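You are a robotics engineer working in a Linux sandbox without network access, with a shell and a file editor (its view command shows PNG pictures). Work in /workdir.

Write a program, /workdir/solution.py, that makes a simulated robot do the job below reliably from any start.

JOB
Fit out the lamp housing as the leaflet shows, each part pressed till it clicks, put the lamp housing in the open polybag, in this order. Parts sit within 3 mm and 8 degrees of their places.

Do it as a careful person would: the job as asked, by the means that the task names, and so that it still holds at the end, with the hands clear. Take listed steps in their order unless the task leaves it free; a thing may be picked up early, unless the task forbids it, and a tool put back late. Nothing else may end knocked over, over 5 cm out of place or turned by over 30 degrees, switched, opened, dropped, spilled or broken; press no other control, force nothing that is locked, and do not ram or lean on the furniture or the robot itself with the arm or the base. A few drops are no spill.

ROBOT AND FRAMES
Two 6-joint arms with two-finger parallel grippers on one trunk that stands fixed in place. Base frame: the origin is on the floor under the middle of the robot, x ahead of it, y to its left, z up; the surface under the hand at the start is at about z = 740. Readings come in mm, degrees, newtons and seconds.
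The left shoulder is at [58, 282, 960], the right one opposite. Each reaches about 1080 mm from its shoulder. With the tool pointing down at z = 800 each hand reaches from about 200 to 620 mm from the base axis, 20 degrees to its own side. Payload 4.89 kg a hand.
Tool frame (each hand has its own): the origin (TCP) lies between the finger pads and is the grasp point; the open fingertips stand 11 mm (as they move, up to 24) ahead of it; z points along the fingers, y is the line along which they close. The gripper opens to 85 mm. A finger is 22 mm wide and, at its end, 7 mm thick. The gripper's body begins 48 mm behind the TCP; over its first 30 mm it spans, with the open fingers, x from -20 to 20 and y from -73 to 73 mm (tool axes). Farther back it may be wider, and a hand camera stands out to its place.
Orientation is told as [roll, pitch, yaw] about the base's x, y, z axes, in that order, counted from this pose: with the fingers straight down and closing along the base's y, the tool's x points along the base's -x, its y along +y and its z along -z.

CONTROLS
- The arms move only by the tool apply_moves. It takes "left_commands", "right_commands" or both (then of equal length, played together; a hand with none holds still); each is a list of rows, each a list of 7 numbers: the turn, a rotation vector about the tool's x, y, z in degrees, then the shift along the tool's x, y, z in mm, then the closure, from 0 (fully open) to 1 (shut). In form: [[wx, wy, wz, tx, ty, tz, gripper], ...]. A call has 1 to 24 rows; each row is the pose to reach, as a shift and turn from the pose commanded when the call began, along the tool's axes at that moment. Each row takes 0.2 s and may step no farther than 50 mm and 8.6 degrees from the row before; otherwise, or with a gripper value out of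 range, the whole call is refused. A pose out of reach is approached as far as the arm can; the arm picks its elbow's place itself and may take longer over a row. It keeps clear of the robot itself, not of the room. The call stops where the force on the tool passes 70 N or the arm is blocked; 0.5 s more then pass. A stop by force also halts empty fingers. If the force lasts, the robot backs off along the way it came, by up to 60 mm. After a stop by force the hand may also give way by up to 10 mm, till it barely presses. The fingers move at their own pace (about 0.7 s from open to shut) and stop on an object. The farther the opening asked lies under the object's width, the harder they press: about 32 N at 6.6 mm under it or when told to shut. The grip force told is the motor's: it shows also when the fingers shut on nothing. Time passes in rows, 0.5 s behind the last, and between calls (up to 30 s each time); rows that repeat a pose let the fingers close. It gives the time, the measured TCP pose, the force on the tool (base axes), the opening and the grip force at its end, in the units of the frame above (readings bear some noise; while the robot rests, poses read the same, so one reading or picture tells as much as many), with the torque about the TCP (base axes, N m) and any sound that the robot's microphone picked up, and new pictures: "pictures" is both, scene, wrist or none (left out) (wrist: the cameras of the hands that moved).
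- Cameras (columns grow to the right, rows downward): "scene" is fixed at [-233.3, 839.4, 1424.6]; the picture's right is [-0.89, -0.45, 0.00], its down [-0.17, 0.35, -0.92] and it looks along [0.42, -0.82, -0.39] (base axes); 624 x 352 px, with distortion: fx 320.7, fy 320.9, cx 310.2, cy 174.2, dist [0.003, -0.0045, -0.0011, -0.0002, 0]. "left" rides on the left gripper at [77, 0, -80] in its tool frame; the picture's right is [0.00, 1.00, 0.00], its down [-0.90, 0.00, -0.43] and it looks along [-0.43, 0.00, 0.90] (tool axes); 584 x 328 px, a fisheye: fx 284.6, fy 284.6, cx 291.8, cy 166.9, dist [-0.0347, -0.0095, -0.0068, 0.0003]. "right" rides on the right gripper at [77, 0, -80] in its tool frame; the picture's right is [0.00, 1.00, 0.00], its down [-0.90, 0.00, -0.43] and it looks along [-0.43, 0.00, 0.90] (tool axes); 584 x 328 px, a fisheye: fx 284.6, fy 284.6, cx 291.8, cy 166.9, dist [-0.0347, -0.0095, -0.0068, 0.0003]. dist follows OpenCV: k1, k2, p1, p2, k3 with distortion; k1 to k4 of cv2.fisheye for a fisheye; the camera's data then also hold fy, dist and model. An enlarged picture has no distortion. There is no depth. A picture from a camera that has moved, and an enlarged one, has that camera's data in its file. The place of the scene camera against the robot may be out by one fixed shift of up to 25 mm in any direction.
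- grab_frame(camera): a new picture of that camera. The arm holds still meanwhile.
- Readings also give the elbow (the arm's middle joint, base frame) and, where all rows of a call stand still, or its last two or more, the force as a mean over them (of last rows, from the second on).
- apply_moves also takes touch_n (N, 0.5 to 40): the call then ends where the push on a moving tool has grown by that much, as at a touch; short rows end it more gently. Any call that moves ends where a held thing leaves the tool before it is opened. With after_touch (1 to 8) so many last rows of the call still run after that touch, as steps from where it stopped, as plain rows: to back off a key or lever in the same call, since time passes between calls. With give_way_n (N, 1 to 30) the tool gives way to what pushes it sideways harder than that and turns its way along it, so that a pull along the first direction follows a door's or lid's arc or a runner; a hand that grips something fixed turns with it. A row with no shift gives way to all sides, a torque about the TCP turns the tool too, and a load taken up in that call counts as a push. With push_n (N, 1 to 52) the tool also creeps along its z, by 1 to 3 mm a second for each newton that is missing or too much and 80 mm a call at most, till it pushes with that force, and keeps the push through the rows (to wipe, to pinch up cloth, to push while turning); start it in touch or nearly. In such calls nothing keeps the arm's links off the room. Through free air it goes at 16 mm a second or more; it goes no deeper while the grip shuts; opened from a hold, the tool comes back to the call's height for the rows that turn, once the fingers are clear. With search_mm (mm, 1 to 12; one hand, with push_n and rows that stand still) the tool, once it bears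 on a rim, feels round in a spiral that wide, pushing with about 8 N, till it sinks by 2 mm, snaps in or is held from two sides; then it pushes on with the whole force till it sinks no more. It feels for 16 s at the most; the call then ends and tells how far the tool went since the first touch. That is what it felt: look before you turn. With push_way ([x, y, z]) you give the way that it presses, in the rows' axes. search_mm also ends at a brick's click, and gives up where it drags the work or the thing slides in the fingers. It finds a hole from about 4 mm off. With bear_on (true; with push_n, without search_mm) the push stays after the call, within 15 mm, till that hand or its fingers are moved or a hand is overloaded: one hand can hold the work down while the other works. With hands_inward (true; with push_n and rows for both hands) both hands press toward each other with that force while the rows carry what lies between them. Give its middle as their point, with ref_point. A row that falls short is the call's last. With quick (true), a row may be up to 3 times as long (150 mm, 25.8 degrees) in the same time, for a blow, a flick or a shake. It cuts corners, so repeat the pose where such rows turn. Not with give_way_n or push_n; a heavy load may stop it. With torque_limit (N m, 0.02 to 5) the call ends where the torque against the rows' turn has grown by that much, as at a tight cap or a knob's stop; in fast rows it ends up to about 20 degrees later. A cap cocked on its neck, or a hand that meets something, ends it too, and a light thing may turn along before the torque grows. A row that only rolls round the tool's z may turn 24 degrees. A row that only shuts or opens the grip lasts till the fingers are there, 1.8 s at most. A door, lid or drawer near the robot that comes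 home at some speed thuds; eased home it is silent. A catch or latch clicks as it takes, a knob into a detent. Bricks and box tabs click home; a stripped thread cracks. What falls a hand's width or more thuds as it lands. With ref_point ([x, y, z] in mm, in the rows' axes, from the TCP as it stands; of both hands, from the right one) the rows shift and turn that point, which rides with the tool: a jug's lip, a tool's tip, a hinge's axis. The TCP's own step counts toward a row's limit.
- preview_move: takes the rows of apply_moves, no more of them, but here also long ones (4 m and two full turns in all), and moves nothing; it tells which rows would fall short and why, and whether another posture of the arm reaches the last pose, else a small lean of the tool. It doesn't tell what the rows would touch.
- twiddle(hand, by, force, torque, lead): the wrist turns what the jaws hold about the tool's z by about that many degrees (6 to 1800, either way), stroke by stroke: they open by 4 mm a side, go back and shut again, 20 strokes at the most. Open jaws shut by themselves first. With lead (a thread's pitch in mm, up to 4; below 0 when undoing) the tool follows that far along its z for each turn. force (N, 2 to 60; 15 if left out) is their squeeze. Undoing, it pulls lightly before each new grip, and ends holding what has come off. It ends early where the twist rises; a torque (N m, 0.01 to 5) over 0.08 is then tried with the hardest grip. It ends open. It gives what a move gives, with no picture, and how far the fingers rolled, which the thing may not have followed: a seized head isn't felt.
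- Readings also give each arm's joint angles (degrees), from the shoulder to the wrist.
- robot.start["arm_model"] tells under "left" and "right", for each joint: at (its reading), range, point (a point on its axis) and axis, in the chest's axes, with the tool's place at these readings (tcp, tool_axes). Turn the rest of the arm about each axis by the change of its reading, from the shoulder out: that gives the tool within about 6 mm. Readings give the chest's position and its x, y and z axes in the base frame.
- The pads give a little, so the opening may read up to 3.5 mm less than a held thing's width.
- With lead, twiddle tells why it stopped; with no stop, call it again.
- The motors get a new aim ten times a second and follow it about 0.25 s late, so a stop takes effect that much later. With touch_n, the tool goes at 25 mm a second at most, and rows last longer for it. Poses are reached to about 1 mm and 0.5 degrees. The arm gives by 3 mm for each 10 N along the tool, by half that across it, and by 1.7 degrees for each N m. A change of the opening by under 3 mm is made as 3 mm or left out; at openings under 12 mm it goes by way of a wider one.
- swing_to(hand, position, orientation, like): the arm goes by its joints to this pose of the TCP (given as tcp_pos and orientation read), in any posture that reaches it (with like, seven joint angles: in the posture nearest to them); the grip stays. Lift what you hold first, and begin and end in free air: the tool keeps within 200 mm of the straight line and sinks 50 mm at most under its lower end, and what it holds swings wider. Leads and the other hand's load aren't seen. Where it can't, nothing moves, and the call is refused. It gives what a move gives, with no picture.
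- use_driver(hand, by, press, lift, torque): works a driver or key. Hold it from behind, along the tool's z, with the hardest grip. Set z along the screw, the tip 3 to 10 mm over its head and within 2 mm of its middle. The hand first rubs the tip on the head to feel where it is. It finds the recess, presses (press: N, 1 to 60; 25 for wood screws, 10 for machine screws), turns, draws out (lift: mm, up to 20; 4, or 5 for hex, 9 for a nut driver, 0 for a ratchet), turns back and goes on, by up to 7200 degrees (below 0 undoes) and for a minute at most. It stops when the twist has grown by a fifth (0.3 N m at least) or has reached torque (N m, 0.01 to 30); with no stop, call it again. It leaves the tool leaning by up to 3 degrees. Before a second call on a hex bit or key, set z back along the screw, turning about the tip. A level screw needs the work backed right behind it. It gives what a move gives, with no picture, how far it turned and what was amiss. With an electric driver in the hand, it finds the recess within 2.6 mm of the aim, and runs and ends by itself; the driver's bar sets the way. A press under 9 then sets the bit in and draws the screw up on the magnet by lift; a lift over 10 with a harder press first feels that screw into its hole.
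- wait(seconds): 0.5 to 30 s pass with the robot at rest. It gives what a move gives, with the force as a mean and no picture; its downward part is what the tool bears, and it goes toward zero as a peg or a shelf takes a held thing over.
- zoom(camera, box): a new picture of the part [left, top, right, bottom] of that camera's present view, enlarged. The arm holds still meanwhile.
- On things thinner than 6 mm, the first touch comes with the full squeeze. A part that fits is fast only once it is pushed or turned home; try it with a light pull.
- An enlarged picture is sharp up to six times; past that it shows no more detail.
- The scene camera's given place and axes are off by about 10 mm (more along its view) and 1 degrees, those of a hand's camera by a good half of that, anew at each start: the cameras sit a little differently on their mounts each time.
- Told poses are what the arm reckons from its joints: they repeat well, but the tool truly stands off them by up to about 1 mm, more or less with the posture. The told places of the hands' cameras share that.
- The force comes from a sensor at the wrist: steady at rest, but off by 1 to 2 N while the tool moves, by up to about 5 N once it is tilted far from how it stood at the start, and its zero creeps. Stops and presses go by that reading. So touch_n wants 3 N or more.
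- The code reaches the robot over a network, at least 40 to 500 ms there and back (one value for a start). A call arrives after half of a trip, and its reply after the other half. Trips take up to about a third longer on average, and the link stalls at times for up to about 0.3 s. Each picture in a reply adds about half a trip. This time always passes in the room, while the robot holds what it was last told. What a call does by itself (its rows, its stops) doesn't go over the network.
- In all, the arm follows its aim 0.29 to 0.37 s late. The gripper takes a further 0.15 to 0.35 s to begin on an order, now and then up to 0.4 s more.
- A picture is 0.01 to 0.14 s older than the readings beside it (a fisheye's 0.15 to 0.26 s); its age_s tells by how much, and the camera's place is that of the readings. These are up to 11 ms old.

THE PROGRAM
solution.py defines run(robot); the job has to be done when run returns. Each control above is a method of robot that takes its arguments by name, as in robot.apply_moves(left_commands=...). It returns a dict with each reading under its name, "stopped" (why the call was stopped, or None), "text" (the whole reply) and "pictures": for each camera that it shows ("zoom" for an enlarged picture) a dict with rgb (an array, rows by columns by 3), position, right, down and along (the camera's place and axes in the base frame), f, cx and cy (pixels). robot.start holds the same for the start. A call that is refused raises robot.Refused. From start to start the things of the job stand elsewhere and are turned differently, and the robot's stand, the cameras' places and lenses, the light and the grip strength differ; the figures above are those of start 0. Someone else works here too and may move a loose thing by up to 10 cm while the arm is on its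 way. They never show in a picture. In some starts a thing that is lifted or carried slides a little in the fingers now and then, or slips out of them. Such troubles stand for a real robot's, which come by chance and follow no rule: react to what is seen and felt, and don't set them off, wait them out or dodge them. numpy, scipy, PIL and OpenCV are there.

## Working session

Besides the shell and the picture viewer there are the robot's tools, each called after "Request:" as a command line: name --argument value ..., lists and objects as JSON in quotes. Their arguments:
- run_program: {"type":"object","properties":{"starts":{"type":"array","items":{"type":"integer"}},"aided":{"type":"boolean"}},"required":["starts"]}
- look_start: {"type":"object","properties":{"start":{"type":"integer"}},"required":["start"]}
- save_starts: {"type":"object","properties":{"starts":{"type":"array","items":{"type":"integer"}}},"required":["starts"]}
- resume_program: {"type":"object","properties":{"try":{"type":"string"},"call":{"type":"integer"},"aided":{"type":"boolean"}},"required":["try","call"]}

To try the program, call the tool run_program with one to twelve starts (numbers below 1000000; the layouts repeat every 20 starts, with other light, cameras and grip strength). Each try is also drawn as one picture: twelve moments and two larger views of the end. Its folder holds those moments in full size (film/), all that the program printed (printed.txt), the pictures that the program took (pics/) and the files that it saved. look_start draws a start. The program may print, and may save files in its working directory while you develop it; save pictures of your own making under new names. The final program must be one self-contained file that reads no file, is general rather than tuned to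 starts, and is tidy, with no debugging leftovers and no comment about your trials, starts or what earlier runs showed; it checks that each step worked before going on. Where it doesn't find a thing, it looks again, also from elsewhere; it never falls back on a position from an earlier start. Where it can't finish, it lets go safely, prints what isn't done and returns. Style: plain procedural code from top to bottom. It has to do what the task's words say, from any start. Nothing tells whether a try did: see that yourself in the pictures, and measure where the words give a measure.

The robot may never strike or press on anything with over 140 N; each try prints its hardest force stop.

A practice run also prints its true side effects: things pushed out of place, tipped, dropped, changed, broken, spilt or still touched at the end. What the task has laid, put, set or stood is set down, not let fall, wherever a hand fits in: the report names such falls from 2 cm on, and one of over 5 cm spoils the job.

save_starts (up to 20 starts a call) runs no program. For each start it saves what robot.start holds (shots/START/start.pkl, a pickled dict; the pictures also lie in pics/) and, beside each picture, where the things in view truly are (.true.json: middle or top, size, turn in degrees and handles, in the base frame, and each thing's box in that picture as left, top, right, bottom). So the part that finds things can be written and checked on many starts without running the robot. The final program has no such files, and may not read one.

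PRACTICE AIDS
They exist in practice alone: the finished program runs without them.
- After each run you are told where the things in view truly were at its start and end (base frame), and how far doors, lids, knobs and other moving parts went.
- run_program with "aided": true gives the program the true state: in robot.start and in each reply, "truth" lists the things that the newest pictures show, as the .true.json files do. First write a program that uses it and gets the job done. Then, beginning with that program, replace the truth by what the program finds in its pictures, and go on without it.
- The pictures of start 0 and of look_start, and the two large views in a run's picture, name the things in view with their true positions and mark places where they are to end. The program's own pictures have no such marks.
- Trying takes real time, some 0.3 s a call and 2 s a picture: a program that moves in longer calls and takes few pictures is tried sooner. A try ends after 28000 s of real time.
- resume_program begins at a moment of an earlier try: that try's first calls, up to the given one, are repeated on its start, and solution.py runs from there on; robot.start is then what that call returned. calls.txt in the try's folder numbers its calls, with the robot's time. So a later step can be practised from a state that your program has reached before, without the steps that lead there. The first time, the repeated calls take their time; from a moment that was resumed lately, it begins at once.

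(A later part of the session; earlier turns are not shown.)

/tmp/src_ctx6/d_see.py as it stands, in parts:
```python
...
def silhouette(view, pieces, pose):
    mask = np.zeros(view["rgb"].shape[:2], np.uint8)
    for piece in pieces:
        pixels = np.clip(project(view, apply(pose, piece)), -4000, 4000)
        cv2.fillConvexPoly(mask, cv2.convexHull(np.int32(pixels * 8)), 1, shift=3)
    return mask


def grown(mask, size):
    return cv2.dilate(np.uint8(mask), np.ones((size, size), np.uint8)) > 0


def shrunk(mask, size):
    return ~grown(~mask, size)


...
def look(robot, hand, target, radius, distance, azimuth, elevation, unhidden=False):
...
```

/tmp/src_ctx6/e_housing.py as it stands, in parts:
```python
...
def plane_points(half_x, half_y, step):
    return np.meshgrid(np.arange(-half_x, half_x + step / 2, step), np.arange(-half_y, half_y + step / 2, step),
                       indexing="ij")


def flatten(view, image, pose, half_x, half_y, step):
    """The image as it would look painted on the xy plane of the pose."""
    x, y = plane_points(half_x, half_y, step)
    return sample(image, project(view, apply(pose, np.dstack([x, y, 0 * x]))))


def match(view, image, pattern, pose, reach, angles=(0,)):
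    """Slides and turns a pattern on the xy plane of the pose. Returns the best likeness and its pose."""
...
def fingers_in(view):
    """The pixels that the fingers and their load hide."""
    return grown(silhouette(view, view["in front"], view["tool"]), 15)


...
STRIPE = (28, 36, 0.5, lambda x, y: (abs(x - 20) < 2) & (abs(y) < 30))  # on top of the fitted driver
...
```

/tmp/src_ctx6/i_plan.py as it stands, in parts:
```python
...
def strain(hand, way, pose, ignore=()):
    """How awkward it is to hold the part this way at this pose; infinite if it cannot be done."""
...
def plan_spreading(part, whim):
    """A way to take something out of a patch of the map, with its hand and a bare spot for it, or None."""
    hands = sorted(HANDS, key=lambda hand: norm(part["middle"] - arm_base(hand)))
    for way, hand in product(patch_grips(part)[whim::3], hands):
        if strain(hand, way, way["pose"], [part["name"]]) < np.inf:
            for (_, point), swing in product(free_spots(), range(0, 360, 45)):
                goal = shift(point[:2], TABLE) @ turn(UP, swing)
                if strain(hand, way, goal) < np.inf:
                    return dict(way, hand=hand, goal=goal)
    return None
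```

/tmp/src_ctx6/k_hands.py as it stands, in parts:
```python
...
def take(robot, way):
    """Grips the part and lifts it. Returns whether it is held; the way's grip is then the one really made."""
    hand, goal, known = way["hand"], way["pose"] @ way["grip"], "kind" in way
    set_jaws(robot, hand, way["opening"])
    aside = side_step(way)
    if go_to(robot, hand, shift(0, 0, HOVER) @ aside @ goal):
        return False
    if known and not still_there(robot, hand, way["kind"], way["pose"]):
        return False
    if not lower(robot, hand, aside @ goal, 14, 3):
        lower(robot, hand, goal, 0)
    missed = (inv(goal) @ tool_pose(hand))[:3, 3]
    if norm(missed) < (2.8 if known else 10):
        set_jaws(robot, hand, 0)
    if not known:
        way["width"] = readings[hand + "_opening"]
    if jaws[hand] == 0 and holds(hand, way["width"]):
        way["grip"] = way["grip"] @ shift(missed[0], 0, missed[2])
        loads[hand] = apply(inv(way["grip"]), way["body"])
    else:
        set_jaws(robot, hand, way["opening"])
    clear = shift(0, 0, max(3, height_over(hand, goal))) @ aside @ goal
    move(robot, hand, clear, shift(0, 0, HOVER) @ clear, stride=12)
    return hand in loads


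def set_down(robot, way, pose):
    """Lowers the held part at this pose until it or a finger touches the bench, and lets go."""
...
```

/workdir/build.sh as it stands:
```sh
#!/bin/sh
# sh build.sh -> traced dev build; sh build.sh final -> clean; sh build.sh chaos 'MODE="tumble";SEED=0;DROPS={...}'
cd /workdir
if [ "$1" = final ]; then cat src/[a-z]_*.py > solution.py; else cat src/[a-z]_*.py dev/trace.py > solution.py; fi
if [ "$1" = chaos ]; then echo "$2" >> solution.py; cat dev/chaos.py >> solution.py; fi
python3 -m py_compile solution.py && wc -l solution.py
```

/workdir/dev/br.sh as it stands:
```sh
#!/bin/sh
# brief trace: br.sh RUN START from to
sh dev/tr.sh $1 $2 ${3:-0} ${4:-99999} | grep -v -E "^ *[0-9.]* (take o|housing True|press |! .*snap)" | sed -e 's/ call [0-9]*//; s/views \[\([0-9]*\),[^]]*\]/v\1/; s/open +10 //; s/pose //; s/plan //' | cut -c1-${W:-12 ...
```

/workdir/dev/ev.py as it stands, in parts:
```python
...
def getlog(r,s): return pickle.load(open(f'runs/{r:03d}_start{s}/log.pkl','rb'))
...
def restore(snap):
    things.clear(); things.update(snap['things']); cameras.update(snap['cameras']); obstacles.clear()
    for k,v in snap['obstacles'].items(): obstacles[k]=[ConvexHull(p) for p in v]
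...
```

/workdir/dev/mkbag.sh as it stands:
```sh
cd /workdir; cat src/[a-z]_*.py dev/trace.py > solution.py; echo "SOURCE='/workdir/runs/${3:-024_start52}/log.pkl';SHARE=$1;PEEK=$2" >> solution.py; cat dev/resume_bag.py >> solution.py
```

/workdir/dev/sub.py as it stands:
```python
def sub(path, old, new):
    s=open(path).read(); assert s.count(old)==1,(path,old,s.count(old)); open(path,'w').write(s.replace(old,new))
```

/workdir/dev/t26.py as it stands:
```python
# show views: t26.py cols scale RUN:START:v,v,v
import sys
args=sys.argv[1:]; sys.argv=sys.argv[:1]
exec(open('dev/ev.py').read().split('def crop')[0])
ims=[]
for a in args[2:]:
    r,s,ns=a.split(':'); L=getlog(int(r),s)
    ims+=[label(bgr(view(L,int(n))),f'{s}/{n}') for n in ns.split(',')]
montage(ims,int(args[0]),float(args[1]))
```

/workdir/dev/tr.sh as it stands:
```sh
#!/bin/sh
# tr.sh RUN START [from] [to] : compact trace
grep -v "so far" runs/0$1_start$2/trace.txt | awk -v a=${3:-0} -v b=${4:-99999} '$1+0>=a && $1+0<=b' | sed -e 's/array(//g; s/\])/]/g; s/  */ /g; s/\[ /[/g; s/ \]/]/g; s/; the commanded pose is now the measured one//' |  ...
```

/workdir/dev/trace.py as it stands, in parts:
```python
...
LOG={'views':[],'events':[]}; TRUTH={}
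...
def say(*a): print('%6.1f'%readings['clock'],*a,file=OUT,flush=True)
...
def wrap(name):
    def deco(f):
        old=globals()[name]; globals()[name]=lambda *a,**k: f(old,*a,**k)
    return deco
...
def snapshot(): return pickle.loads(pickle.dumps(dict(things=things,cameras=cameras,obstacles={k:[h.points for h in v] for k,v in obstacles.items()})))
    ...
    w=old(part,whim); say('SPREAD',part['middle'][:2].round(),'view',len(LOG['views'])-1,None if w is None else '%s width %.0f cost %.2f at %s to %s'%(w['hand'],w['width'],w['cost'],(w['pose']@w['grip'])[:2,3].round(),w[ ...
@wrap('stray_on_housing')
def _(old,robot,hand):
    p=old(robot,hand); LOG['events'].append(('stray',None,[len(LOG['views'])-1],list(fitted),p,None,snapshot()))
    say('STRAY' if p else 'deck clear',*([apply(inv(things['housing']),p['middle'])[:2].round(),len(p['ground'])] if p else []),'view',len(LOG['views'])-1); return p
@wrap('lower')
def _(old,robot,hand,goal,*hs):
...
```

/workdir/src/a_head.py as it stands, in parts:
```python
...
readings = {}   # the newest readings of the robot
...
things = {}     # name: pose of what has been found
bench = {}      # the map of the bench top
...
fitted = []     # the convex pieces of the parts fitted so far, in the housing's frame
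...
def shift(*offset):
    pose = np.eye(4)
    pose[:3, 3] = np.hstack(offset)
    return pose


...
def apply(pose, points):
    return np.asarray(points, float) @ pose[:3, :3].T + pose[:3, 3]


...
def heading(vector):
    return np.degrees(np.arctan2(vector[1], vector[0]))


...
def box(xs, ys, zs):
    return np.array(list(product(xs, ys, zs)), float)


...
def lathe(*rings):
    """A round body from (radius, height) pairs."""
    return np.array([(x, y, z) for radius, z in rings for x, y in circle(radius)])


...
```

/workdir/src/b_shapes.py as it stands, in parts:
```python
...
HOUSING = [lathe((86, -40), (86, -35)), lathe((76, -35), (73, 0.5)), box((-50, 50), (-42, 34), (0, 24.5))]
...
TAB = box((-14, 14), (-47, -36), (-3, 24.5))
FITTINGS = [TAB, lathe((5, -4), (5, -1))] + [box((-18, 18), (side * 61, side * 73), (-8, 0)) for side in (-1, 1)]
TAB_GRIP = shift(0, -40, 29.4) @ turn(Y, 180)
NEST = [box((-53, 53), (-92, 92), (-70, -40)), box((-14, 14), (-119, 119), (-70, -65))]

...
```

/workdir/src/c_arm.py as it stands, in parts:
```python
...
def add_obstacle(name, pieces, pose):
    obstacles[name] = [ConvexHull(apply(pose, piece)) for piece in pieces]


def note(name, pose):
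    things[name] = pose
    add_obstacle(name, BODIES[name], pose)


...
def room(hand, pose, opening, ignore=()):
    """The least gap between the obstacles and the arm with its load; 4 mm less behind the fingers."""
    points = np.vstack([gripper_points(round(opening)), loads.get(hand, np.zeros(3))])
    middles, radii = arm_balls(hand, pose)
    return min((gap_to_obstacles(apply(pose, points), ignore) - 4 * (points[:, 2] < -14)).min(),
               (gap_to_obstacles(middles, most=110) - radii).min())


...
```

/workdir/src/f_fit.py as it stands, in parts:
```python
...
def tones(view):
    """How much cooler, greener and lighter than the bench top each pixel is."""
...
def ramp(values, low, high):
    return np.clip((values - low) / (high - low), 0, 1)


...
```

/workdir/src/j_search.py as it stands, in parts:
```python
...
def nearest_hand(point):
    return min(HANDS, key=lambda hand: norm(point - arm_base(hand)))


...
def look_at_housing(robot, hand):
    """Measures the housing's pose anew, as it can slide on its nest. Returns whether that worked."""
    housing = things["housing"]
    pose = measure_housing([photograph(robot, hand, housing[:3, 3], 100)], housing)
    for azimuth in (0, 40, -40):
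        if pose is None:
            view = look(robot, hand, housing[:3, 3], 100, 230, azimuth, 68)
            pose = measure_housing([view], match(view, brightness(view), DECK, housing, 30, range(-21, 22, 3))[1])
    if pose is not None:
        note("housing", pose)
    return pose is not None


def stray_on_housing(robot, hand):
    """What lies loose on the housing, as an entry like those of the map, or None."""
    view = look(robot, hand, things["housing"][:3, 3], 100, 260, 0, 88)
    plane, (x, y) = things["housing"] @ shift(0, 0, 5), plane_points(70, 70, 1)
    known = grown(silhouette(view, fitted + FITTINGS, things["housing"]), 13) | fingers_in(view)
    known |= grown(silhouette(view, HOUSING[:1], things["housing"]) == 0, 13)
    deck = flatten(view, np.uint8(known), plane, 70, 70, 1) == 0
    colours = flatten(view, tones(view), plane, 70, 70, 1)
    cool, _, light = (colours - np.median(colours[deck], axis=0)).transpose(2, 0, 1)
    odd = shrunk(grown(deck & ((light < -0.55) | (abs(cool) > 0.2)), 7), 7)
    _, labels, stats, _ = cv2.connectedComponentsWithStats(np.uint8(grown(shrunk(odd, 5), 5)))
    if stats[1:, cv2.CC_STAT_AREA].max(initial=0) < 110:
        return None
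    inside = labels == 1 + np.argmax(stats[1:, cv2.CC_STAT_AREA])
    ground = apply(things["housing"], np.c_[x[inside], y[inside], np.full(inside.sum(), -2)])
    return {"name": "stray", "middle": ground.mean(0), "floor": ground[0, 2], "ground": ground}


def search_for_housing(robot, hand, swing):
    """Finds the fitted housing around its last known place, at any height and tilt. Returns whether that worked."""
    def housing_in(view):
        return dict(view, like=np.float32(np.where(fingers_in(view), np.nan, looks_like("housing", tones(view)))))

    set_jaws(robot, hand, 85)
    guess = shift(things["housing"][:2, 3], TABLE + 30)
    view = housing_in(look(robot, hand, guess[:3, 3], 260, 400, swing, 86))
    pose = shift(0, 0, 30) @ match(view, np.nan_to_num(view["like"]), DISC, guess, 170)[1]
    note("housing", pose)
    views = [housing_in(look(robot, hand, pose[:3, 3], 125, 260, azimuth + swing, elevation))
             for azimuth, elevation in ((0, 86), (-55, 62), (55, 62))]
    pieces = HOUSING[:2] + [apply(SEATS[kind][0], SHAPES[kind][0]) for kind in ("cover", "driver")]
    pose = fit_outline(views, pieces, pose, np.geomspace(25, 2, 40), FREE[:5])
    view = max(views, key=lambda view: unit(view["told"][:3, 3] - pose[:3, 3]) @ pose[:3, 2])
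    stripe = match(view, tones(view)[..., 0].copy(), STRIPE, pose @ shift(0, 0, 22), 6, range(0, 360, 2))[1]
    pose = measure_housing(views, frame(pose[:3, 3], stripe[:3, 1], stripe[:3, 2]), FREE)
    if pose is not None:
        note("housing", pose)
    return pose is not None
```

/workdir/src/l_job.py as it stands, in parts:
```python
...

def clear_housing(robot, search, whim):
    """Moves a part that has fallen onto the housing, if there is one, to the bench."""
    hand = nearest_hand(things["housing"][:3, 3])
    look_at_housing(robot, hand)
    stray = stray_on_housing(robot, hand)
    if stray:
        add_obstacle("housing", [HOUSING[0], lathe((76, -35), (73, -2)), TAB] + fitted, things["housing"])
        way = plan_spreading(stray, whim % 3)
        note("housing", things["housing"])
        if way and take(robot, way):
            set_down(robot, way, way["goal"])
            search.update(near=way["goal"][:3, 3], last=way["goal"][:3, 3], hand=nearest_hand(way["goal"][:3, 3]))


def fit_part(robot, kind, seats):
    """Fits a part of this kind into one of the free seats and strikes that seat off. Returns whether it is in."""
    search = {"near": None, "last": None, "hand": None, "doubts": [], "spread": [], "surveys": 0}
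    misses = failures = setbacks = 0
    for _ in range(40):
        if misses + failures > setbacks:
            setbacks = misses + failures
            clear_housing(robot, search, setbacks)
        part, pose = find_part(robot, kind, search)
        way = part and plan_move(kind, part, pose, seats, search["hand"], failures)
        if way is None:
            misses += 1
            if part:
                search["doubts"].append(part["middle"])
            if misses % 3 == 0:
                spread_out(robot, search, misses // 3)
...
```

View /workdir/v/m.png

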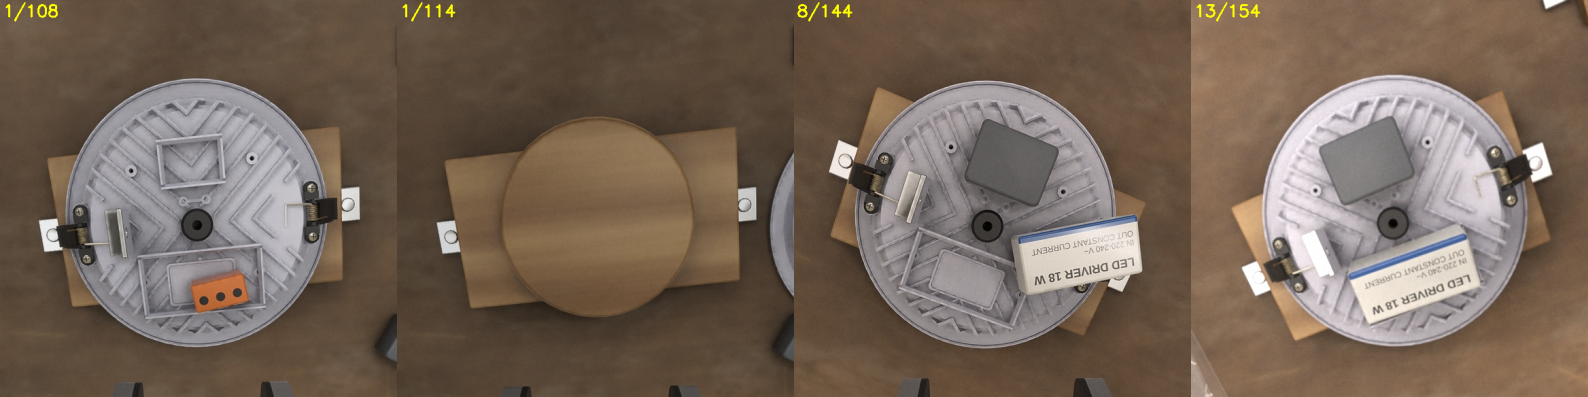

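```bash
cd /workdir; cat > /tmp/e5.py <<'EOF'
import sys,re; sys.path.insert(0,'dev')
from sub import sub
s=open('src/j_search.py').read()
a=s.index('def stray_on_housing'); b=s.index('def search_for_housing')
s=s[:a]+'''def driver_on_deck(view):
    """The places of the deck that a loose driver covers, told by its stripe."""
    likeness, pose = match(view, tones(view)[..., 0].copy(), STRIPE, things["housing"] @ shift(0, 0, 24), 60,
                           range(-88, 90, 4))
    return apply(pose, box(range(17, 50), range(-33, 34), (0,)))[:None if likeness > 0.6 else 0]


def blot_on_deck(view):
    """The places of the largest patch on the deck that is darker or of another hue, and is no fitting."""
    plane, (x, y) = things["housing"] @ shift(0, 0, 5), plane_points(70, 70, 1)
    known = grown(silhouette(view, fitted + FITTINGS, things["housing"]), 13) | fingers_in(view)
    known |= grown(silhouette(view, HOUSING[:1], things["housing"]) == 0, 13)
    deck = flatten(view, np.uint8(known), plane, 70, 70, 1) == 0
    colours = flatten(view, tones(view), plane, 70, 70, 1)
    cool, _, light = (colours - np.median(colours[deck], axis=0)).transpose(2, 0, 1)
    odd = shrunk(grown(deck & ((light < -0.55) | (abs(cool) > 0.2)), 7), 7)
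    _, labels, stats, _ = cv2.connectedComponentsWithStats(np.uint8(grown(shrunk(odd, 5), 5)))
    inside = labels == 1 + np.argmax([*stats[1:, cv2.CC_STAT_AREA], 0])
    return apply(plane, np.c_[x[inside], y[inside], 0 * x[inside]])


def stray_on_housing(robot, kind):
    """Where a loose part of this kind lies on the housing, as a list of places, or None."""
    hand = nearest_hand(things["housing"][:3, 3])
    look_at_housing(robot, hand)
    view = look(robot, hand, things["housing"][:3, 3], 100, 260, 0, 88)
    places = driver_on_deck(view) if kind == "driver" else blot_on_deck(view)
    return places if len(places) > 110 else None


'''+s[b:]
s=s.replace('''    return apply(pose, box(range(17, 50), range(-33, 34), (0,)))[:None if likeness > 0.6 else 0]
''','''    return apply(pose, box(range(17, 50), range(-33, 34), (0,))) if likeness > 0.6 else []
''')
open('src/j_search.py','w').write(s)
s=open('src/l_job.py').read()
a=s.index('def clear_housing'); b=s.index('def fit_part')
s=s[:a]+'''def clear_housing(robot, kind, search, whim):
    """Moves a part that has fallen onto the housing, if there is one, to the bench."""
    places = stray_on_housing(robot, kind)
    if places is None:
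        return
    # The fingertips stay above the pockets' rims, except for a clip, which may lie lower than these.
    floors = (-2, 3.5) if kind == "clip" and whim % 4 else (3.5,)
    add_obstacle("housing", HOUSING_CLOSELY + fitted, things["housing"])
    ways = (plan_spreading({"name": None, "middle": places.mean(0), "ground": places,
                            "floor": things["housing"][2, 3] + floor}, whim % 3) for floor in floors)
    way = next(filter(None, ways), None)
    note("housing", things["housing"])
    if way and take(robot, way):
        set_down(robot, way, way["goal"])
        search.update(near=way["goal"][:3, 3], last=way["goal"][:3, 3], hand=nearest_hand(way["goal"][:3, 3]))


'''+s[b:]
s=s.replace('clear_housing(robot, search, setbacks)','clear_housing(robot, kind, search, setbacks)')
open('src/l_job.py','w').write(s)
sub('src/b_shapes.py','''NEST = [''','''HOUSING_CLOSELY = [HOUSING[0], lathe((76, -35), (73, -2)), TAB,
                   box((-47, -21), (-18, 18), (-3, 3.8)), box((14, 52), (-36, 36), (-3, 3.8))]
NEST = [''')
s=open('dev/trace.py').read()
a=s.index("@wrap('stray_on_housing')"); b=s.index("@wrap('lower')")
s=s[:a]+'''@wrap('stray_on_housing')
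def _(old,robot,kind):
    p=old(robot,kind); LOG['events'].append(('stray',kind,[len(LOG['views'])-1],list(fitted),p,None,snapshot()))
    say('deck clear' if p is None else 'STRAY',*([] if p is None else [apply(inv(things['housing']),p.mean(0))[:2].round(),len(p)]),'view',len(LOG['views'])-1); return p
'''+s[b:]
open('dev/trace.py','w').write(s)
EOF
python3 /tmp/e5.py; cat > dev/t33.py <<'EOF'
import sys
args=sys.argv[1:]; sys.argv=sys.argv[:1]
exec(open('dev/ev.py').read().split('def crop')[0])
for a in args:
    r,s=a.split(':'); L=getlog(int(r),s); res=[]
    for what,_,vs,fit,p,_,snap in [e for e in L['events'] if e[0]=='stray'][:14]:
        restore(snap); fitted[:]=fit; v=view(L,vs[0])
        l,P=match(v, tones(v)[..., 0].copy(), STRIPE, things["housing"] @ shift(0, 0, 24), 60, range(-88, 90, 4))
        res.append(f"{vs[0]}:{len(blot_on_deck(v))}/{l:.2f}"+(f"@{apply(P,[33,0,0])[:2].round()},{heading(P[:3,0]):.0f}" if l>.6 else ''))
    print(a,*res)
EOF
python3 dev/t33.py 39:8 39:13 38:8 37:6
```

```text
39:8 25:0/0.31 37:347/0.30 72:307/0.33 86:735/0.31 101:0/0.31 104:0/0.31 111:0/0.31 118:0/0.31 144:46/0.64@[620. -18.],33 147:35/0.63@[621. -19.],33 161:41/0.63@[621. -18.],33 175:46/0.63@[621. -19.],33 189:45/0.62@[621. -18.],33 203:46/0.63@[621. -18.],33
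39:13 25:0/0.30 37:585/0.30 41:521/0.30 77:0/0.31 100:0/0.31 104:0/0.31 127:0/0.30 150:30/0.87@[642.  52.],-4 154:110/0.88@[641.  54.],-4 166:0/0.88@[641.  54.],-4 170:0/0.87@[642.  52.],-3 182:135/0.88@[641.  54.],-4 186:125/0.86@[641.  54.],-4 198:0/0.87@[641.  53.],-4
38:8 30:531/0.30 54:0/0.32 62:0/0.31 65:0/0.31 76:0/0.30 101:356/0.31 125:0/0.30 128:0/0.31 156:0/0.65@[617.   3.],9 383:0/0.65@[617.   3.],9 475:0/0.65@[617.   3.],9 502:0/0.65@[617.   3.],9 568:50/0.65@[617.   3.],9
37:6 30:0/0.31 37:0/0.31 40:0/0.31 55:0/0.31 59:0/0.31 69:0/0.31 81:0/0.31 88:0/0.31 94:0/0.31 98:0/0.31 105:0/0.31 111:0/0.31 115:0/0.31 119:0/0.31
```

```bash
cd /workdir; cat > /tmp/e6.py <<'EOF'
import sys,re; sys.path.insert(0,'dev')
from sub import sub
sub('src/j_search.py','''    likeness, pose = match(view, tones(view)[..., 0].copy(), STRIPE, things["housing"] @ shift(0, 0, 24), 60,
                           range(-88, 90, 4))
''','''    blue = ramp(tones(view)[..., 0], 0.6, 1)
    likeness, pose = match(view, blue, STRIPE, things["housing"] @ shift(0, 0, 24), 60, range(-88, 90, 4))
''')
EOF
python3 /tmp/e6.py; sed -i 's/tones(v)\[..., 0\].copy()/ramp(tones(v)[...,0],.6,1)/' dev/t33.py; python3 dev/t33.py 39:8 39:13 38:8 | cut -c1-330;  sh build.sh chaos 'MODE="deck";SEED=0;DROPS=dict(clip=1,block=1,driver=1)'
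```

```text
39:8 25:0/0.04 37:347/0.04 72:307/0.04 86:735/0.05 101:0/0.04 104:0/0.04 111:0/0.04 118:0/0.13 144:46/0.82@[609.  -1.],33 147:35/0.82@[609.  -1.],33 161:41/0.82@[609.  -1.],33 175:46/0.82@[609.  -1.],33 189:45/0.82@[609.  -0.],33 203:46/0.82@[609.  -1.],33
39:13 25:0/0.00 37:585/0.00 41:521/0.00 77:0/0.00 100:0/0.00 104:0/0.00 127:0/0.00 150:30/0.89@[642.  52.],-4 154:110/0.89@[641.  54.],-4 166:0/0.89@[641.  54.],-4 170:0/0.89@[642.  52.],-3 182:135/0.89@[641.  54.],-4 186:125/0.88@[641.  54.],-4 198:0/0.87@[641.  53.],-4
38:8 30:531/0.04 54:0/0.04 62:0/0.04 65:0/0.04 76:0/0.04 101:356/0.04 125:0/0.03 128:0/0.04 156:0/0.90@[617.   2.],9 383:0/0.91@[617.   3.],9 475:0/0.91@[617.   3.],9 502:0/0.91@[617.   3.],9 568:50/0.91@[617.   3.],9
1735 solution.py
```

Request:
run_program --starts '[1,8,13,16]' --aided true

```text
start 1: the program ran to its end; ended at 2465 s after 1029 calls; force stops 0; side effects: none; picture: runs/040_start1/film.png
truly, at the start (base frame, mm): spring clip middle [902.0, 322.0, 747.0], turned 16.0 degrees; spring clip middle [632.0, 4.0, 747.0], turned -157.0 degrees; terminal block middle [833.0, 240.0, 748.0], turned 48.0 degrees; terminal cover middle [871.0, 53.0, 751.0], turned -121.0 degrees; lamp driver middle [939.0, 137.0, 751.0], turned 124.0 degrees; lamp housing middle [762.0, -100.0, 802.0], turned -90.0 degrees; open polybag middle [762.0, -390.0, 779.0]
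truly, at the end (base frame, mm): spring clip middle [762.0, -176.0, 794.0], turned -90.0 degrees; spring clip middle [762.0, -22.0, 794.0], turned 90.0 degrees; terminal block middle [721.0, 280.0, 748.0], turned -180.0 degrees; terminal cover middle [646.0, -20.0, 751.0], turned 180.0 degrees; lamp driver middle [795.0, 80.0, 751.0], turned 180.0 degrees; lamp housing middle [762.0, -99.0, 802.0], turned -90.0 degrees; open polybag middle [762.0, -390.0, 779.0]
Not done: fitting the grommet, fitting the block, fitting the cover, fitting the driver, bagging the housing

start 8: the program ran to its end; ended at 1326 s after 602 calls; force stops 0; side effects: none; picture: runs/040_start8/film.png
truly, at the start (base frame, mm): spring clip middle [498.0, 319.0, 747.0], turned 147.0 degrees; spring clip middle [669.0, 187.0, 747.0], turned 70.0 degrees; cable grommet middle [582.0, 258.0, 749.0], turned 36.0 degrees; terminal block middle [713.0, 238.0, 748.0], turned -12.0 degrees; terminal cover middle [831.0, 290.0, 751.0], turned 52.0 degrees; lamp driver middle [487.0, 36.0, 751.0], turned 77.0 degrees; lamp housing middle [612.0, -50.0, 802.0], turned -90.0 degrees; open polybag middle [612.0, -340.0, 779.0]
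truly, at the end (base frame, mm): spring clip middle [609.0, -261.0, 765.0], turned 90.0 degrees; spring clip middle [609.0, -415.0, 765.0], turned -91.0 degrees; cable grommet middle [609.0, -338.0, 783.0], turned 164.0 degrees; terminal block middle [575.0, -338.0, 789.0], turned 90.0 degrees; terminal cover middle [575.0, -338.0, 792.0], turned -90.0 degrees; lamp driver middle [642.0, -338.0, 792.0], turned -90.0 degrees; lamp housing middle [609.0, -338.0, 772.0], turned -90.0 degrees; open polybag middle [612.0, -340.0, 778.0]

start 13: the program ran to its end; ended at 3421 s after 1463 calls; force stops 0; side effects: none; picture: runs/040_start13/film.png
truly, at the start (base frame, mm): spring clip middle [612.0, 384.0, 747.0], turned -113.0 degrees; spring clip middle [642.0, 210.0, 747.0], turned -16.0 degrees; cable grommet middle [433.0, 214.0, 749.0], turned -65.0 degrees; terminal block middle [499.0, 13.0, 748.0], turned -40.0 degrees; terminal cover middle [629.0, 318.0, 751.0], turned 102.0 degrees; lamp driver middle [724.0, 199.0, 751.0], turned -161.0 degrees; lamp housing middle [612.0, 50.0, 802.0], turned -90.0 degrees; open polybag middle [612.0, -240.0, 779.0]
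truly, at the end (base frame, mm): spring clip middle [623.0, 230.0, 744.0], turned 131.0 degrees; spring clip middle [525.0, 187.0, 744.0], turned 40.0 degrees; cable grommet middle [433.0, 214.0, 749.0], turned -65.0 degrees; terminal block middle [499.0, 13.0, 748.0], turned -40.0 degrees; terminal cover middle [629.0, 318.0, 751.0], turned 102.0 degrees; lamp driver middle [724.0, 199.0, 751.0], turned -161.0 degrees; lamp housing middle [613.0, 46.0, 802.0], turned -44.0 degrees; open polybag middle [612.0, -240.0, 779.0]
Not done: fitting the clip, fitting the clip, fitting the grommet, fitting the block, fitting the cover, fitting the driver, bagging the housing

start 16: the program ran to its end; ended at 2083 s after 897 calls; force stops 0; side effects: none; picture: runs/040_start16/film.png
truly, at the start (base frame, mm): spring clip middle [639.0, 313.0, 747.0], turned -18.0 degrees; spring clip middle [678.0, 257.0, 747.0], turned -157.0 degrees; cable grommet middle [640.0, 106.0, 749.0], turned -129.0 degrees; terminal block middle [521.0, 71.0, 748.0], turned 137.0 degrees; terminal cover middle [779.0, 366.0, 751.0], turned 121.0 degrees; lamp driver middle [699.0, 405.0, 751.0], turned -157.0 degrees; lamp housing middle [662.0, -50.0, 802.0], turned -90.0 degrees; open polybag middle [662.0, -340.0, 779.0]
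truly, at the end (base frame, mm): spring clip middle [799.0, -83.0, 743.0], turned -98.0 degrees; spring clip middle [663.0, 28.0, 794.0], turned 89.0 degrees; cable grommet middle [550.0, 30.0, 749.0], turned 143.0 degrees; terminal block middle [670.0, 330.0, 748.0], turned -180.0 degrees; terminal cover middle [747.0, 105.0, 751.0], turned -180.0 degrees; lamp driver middle [671.0, 228.0, 751.0], turned 179.0 degrees; lamp housing middle [662.0, -49.0, 802.0], turned -90.0 degrees; open polybag middle [662.0, -340.0, 779.0]
Not done: fitting the clip, fitting the grommet, fitting the block, fitting the cover, fitting the driver, bagging the housing
```

```bash
cd /workdir; f(){ W=120 sh dev/br.sh 40 $1 | grep -v -E "out of reach|NO VIEWPOINT|deck clear|roll .* to" | awk -v k="$2" '$0~k{c=1} c' | head -$3; }; echo == 1; grep survey runs/040_start1/trace.txt | sed 's/.*}//'; f 1 "SEAT 1" 16; echo == 13; f 13 "CHAOS drop" 16; echo == 16; f 16 "CHAOS drop" 20
```

```text
== 1
 [('driver', [943.0, 139.0]), ('clip', [905.0, 322.0]), ('grommet', [870.0, -56.0]), ('cover', [875.0, 53.0]), ('block', [834.0, 242.0]), ('clip', [631.0, 5.0])]
 455.4 right cost 0.0 close y tilt 24 SEAT 1
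 [0.2 0.1 0.1] 9N
 547.0 grommet right 0.00 ([870.7, -57.2, 749.2], [0., 0., 100.], 0) v55
 613.5 SPREAD [944. 136.] view 73 left width 44 cost -0.52 at [929. 158.] to [772. 155.]
 [-0.4 -0.1 0.5] 
 736.7 grommet left 0.57 ([883.5, 59.1, 749.6], [77., -0., 64.], -118) v91
 764.3 SPREAD [874. 54.] view 98 left width 41 cost -0.70 at [870. 46.] to [772. 80.]
 [0.2 -0.4 -0.2] 
 842.8 grommet left 0.51 ([773.8, 89.4, 749.6], [77., 0., 64.], 4) v105
 931.8 SPREAD [775. 81.] view 124 left width 36 cost -0.81 at [780. 82.] to [722. 280.]
 [0.5 0.2 -0.1] 
1004.8 grommet left 0.53 ([723.6, 290.8, 749.3], [0., 0., 100.], 59) v131
1040.0 grommet left 0.53 ([726.6, 289.7, 749.3], [0., 0., 100.], 68) v138
1065.8 SPREAD [772. 158.] view 145 left width 37 cost -0.79 at [780. 158.] to [772. 80.]
 [-0.3 -0.1 0.] 
1184.2 grommet left 0.57 ([731.8, 290.4, 749.6], [77., -0., 64.], 171) v163
== 13
 231.9 CHAOS drop clip [645.1 77.8 871.1]
 231.9 SEAT FAILED
 239.9 STRAY [31. -24.] 520 view 37
 239.9 SPREAD [643. 25.] view 37 left width 27 cost 0.14 at [631. 10.] to [623. 230.]
 277.1 housing False [0. 0.] 0.0 v39
 280.4 STRAY [45. 15.] 678 view 43
 280.4 SPREAD [657. 65.] view 43 right width 29 cost -0.20 at [667. 64.] to [623. 230.]
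 [-0.5 0.4 0.3] 
 346.6 clip left 0.89 ([623.8, 231.2, 744.1], [-0., 0., 100.], 0) v45
 346.6 left cost 0.5 close y tilt 23 SEAT 0
 378.8 ! left [603.7 47.3 944.1] F [0.2, -0.3, 0.4] o 0.0 ['heard: thud', 'stopped in row 9 (left hand): the held thing 
 383.4 housing False [0. 0.] 0.0 v49
 383.4 SEAT FAILED
 399.2 housing False [0. 0.] 0.0 v53
 402.6 STRAY [45. -43.] 237 view 57
 402.6 SPREAD [656. 7.] view 57 left width 10 cost -0.94 at [660. 10.] to [748. -20.]
== 16
 252.0 CHAOS drop clip [714. -0.4 871.4]
 252.0 SEAT FAILED
 283.0 clip right 0.95 ([798.2, -83.8, 743.3], [-19., 0., -98.], -97) v40
 283.0 NO PLAN
 322.1 clip left 0.91 ([633. , 214.4, 746.9], [-0., 100., 0.], -107) v50
 [-0. -0.3 0.3] 
 376.1 clip left 0.91 ([700.4, 155.9, 744.1], [-0., 0., 100.], -44) v55
 376.1 left cost 0.5 close y tilt 23 SEAT 0
 [-0.2 -0. 0.3] 3N
 457.3 clip right 0.94 ([798.3, -83.9, 743.3], [-19., 0., -98.], -97) v61
 457.3 NO PLAN
 487.9 clip right 0.92 ([798.4, -84. , 743.3], [-19., 0., -98.], -98) v68
 487.9 NO PLAN
 520.5 clip right 0.93 ([798.4, -83.9, 743.3], [-19., 0., -98.], -98) v75
 520.5 NO PLAN
 530.5 SPREAD [796. -83.] view 78 None
 560.2 clip left 0.47 ([644.7, 108.1, 743.3], [-19., -0., -98.], 37) v83
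 615.5 SPREAD [796. -83.] view 94 None
 687.8 clip right 0.92 ([798.3, -84. , 743.3], [-19., 0., -98.], -98) v110
 687.8 NO PLAN
```

```bash
cd /workdir; grep -E "NO VIEWPOINT" runs/040_start1/trace.txt | head -5 | cut -c1-160;  sh dev/tr.sh 40 13 235 280 | cut -c1-250; python3 dev/t26.py 4 0.68 40:1:54,55,56,57 40:13:37,43 40:16:40,41
```

```text
 599.5 NO VIEWPOINT ('right', array([834.3, -99.2, 747. ]), 220, 0, 56, True)
 700.6 NO VIEWPOINT ('right', array([834.4, -99.3, 747. ]), 220, 0, 56, True)
 916.8 NO VIEWPOINT ('right', array([834. , -99.7, 747. ]), 220, 0, 56, True)
1151.7 NO VIEWPOINT ('right', array([834.5, -99.8, 747. ]), 220, 0, 56, True)
1362.0 NO VIEWPOINT ('right', array([834.2, -99.5, 747. ]), 220, 0, 56, True)
 235.8 housing True [-0.3 -0.] -0.2 views [36]
 239.9 STRAY [31. -24.] 520 view 37
 239.9 SPREAD [643. 25.] view 37 left width 27 cost 0.14 at [631. 10.] to [623. 230.]
 258.1 take o 3.2 grip N 27.2 missed [-0.5 0. 0.3] call 113
 277.1 housing False [0. 0.] 0.0 views [39, 40, 41, 42]
```

View /workdir/v/m.png

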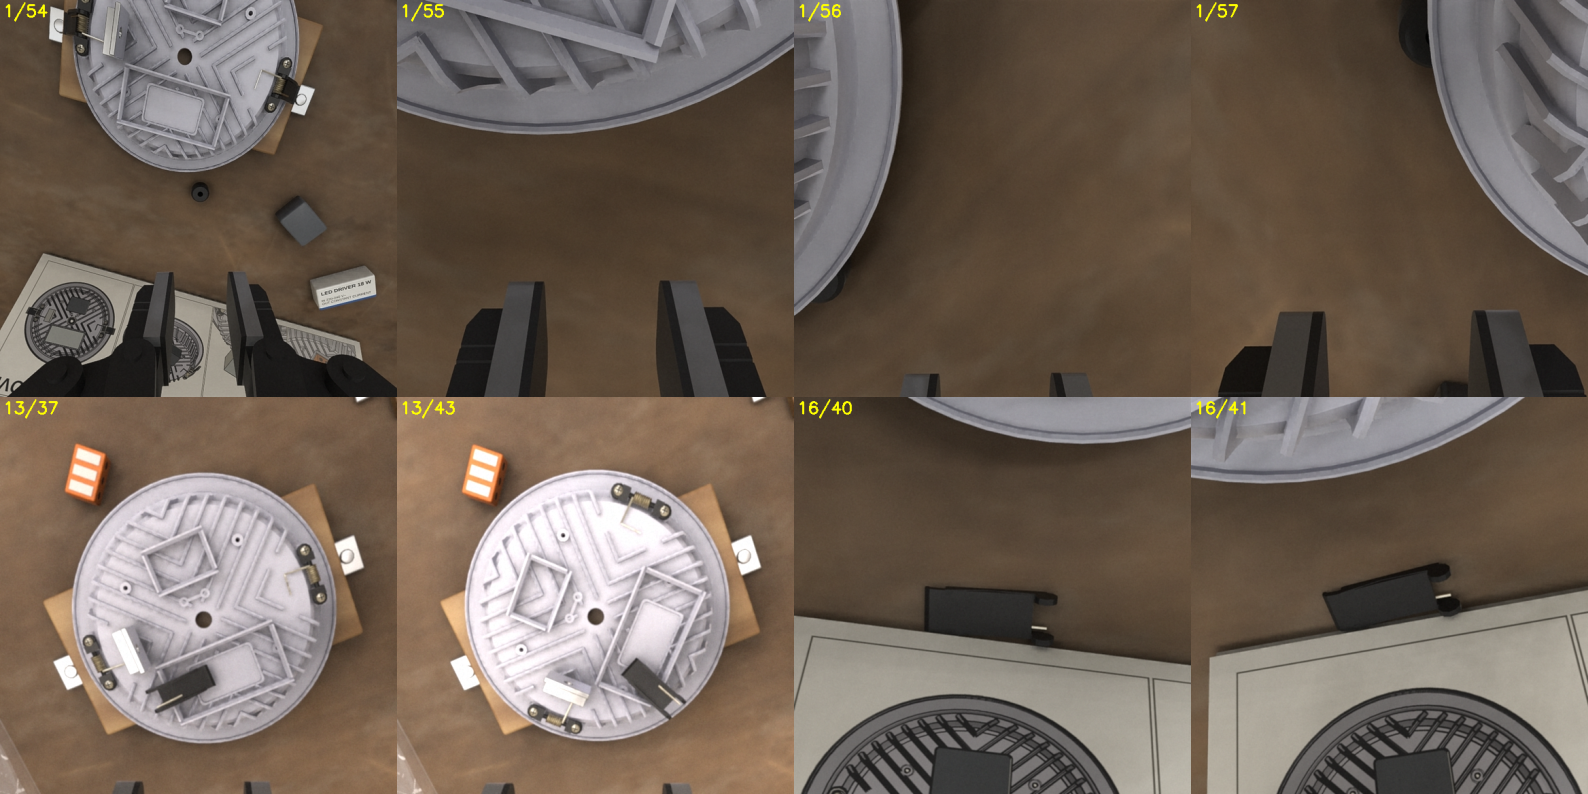

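```bash
cd /workdir; cat > /tmp/e7.py <<'EOF'
import sys,re; sys.path.insert(0,'dev')
from sub import sub
sub('src/i_plan.py','''        if strain(hand, way, way["pose"], [part["name"]]) < np.inf:
''','''        nothing_else_pinched = room(hand, way["pose"] @ way["grip"], 4, [part["name"]]) > 0
        if nothing_else_pinched and strain(hand, way, way["pose"], [part["name"]]) < np.inf:
''')
sub('src/k_hands.py','''        way["width"] = readings[hand + "_opening"]
''','''        way["width"] = max(8, readings[hand + "_opening"])
''')
sub('src/l_job.py','''    floors = (-2, 3.5) if kind == "clip" and whim % 4 else (3.5,)
''','''    floors = (-2, 3.5) if kind == "clip" else (3.5,)
''')
sub('src/l_job.py','''    way = next(filter(None, ways), None)
''','''    way = min(filter(None, ways), key=lambda way: round(way["cost"], 1), default=None)
''')
sub('src/j_search.py','''range(-21, 22, 3))[1])''','''range(-60, 61, 3))[1])''')
EOF
python3 /tmp/e7.py; sh build.sh
```

```text
1707 solution.py
```

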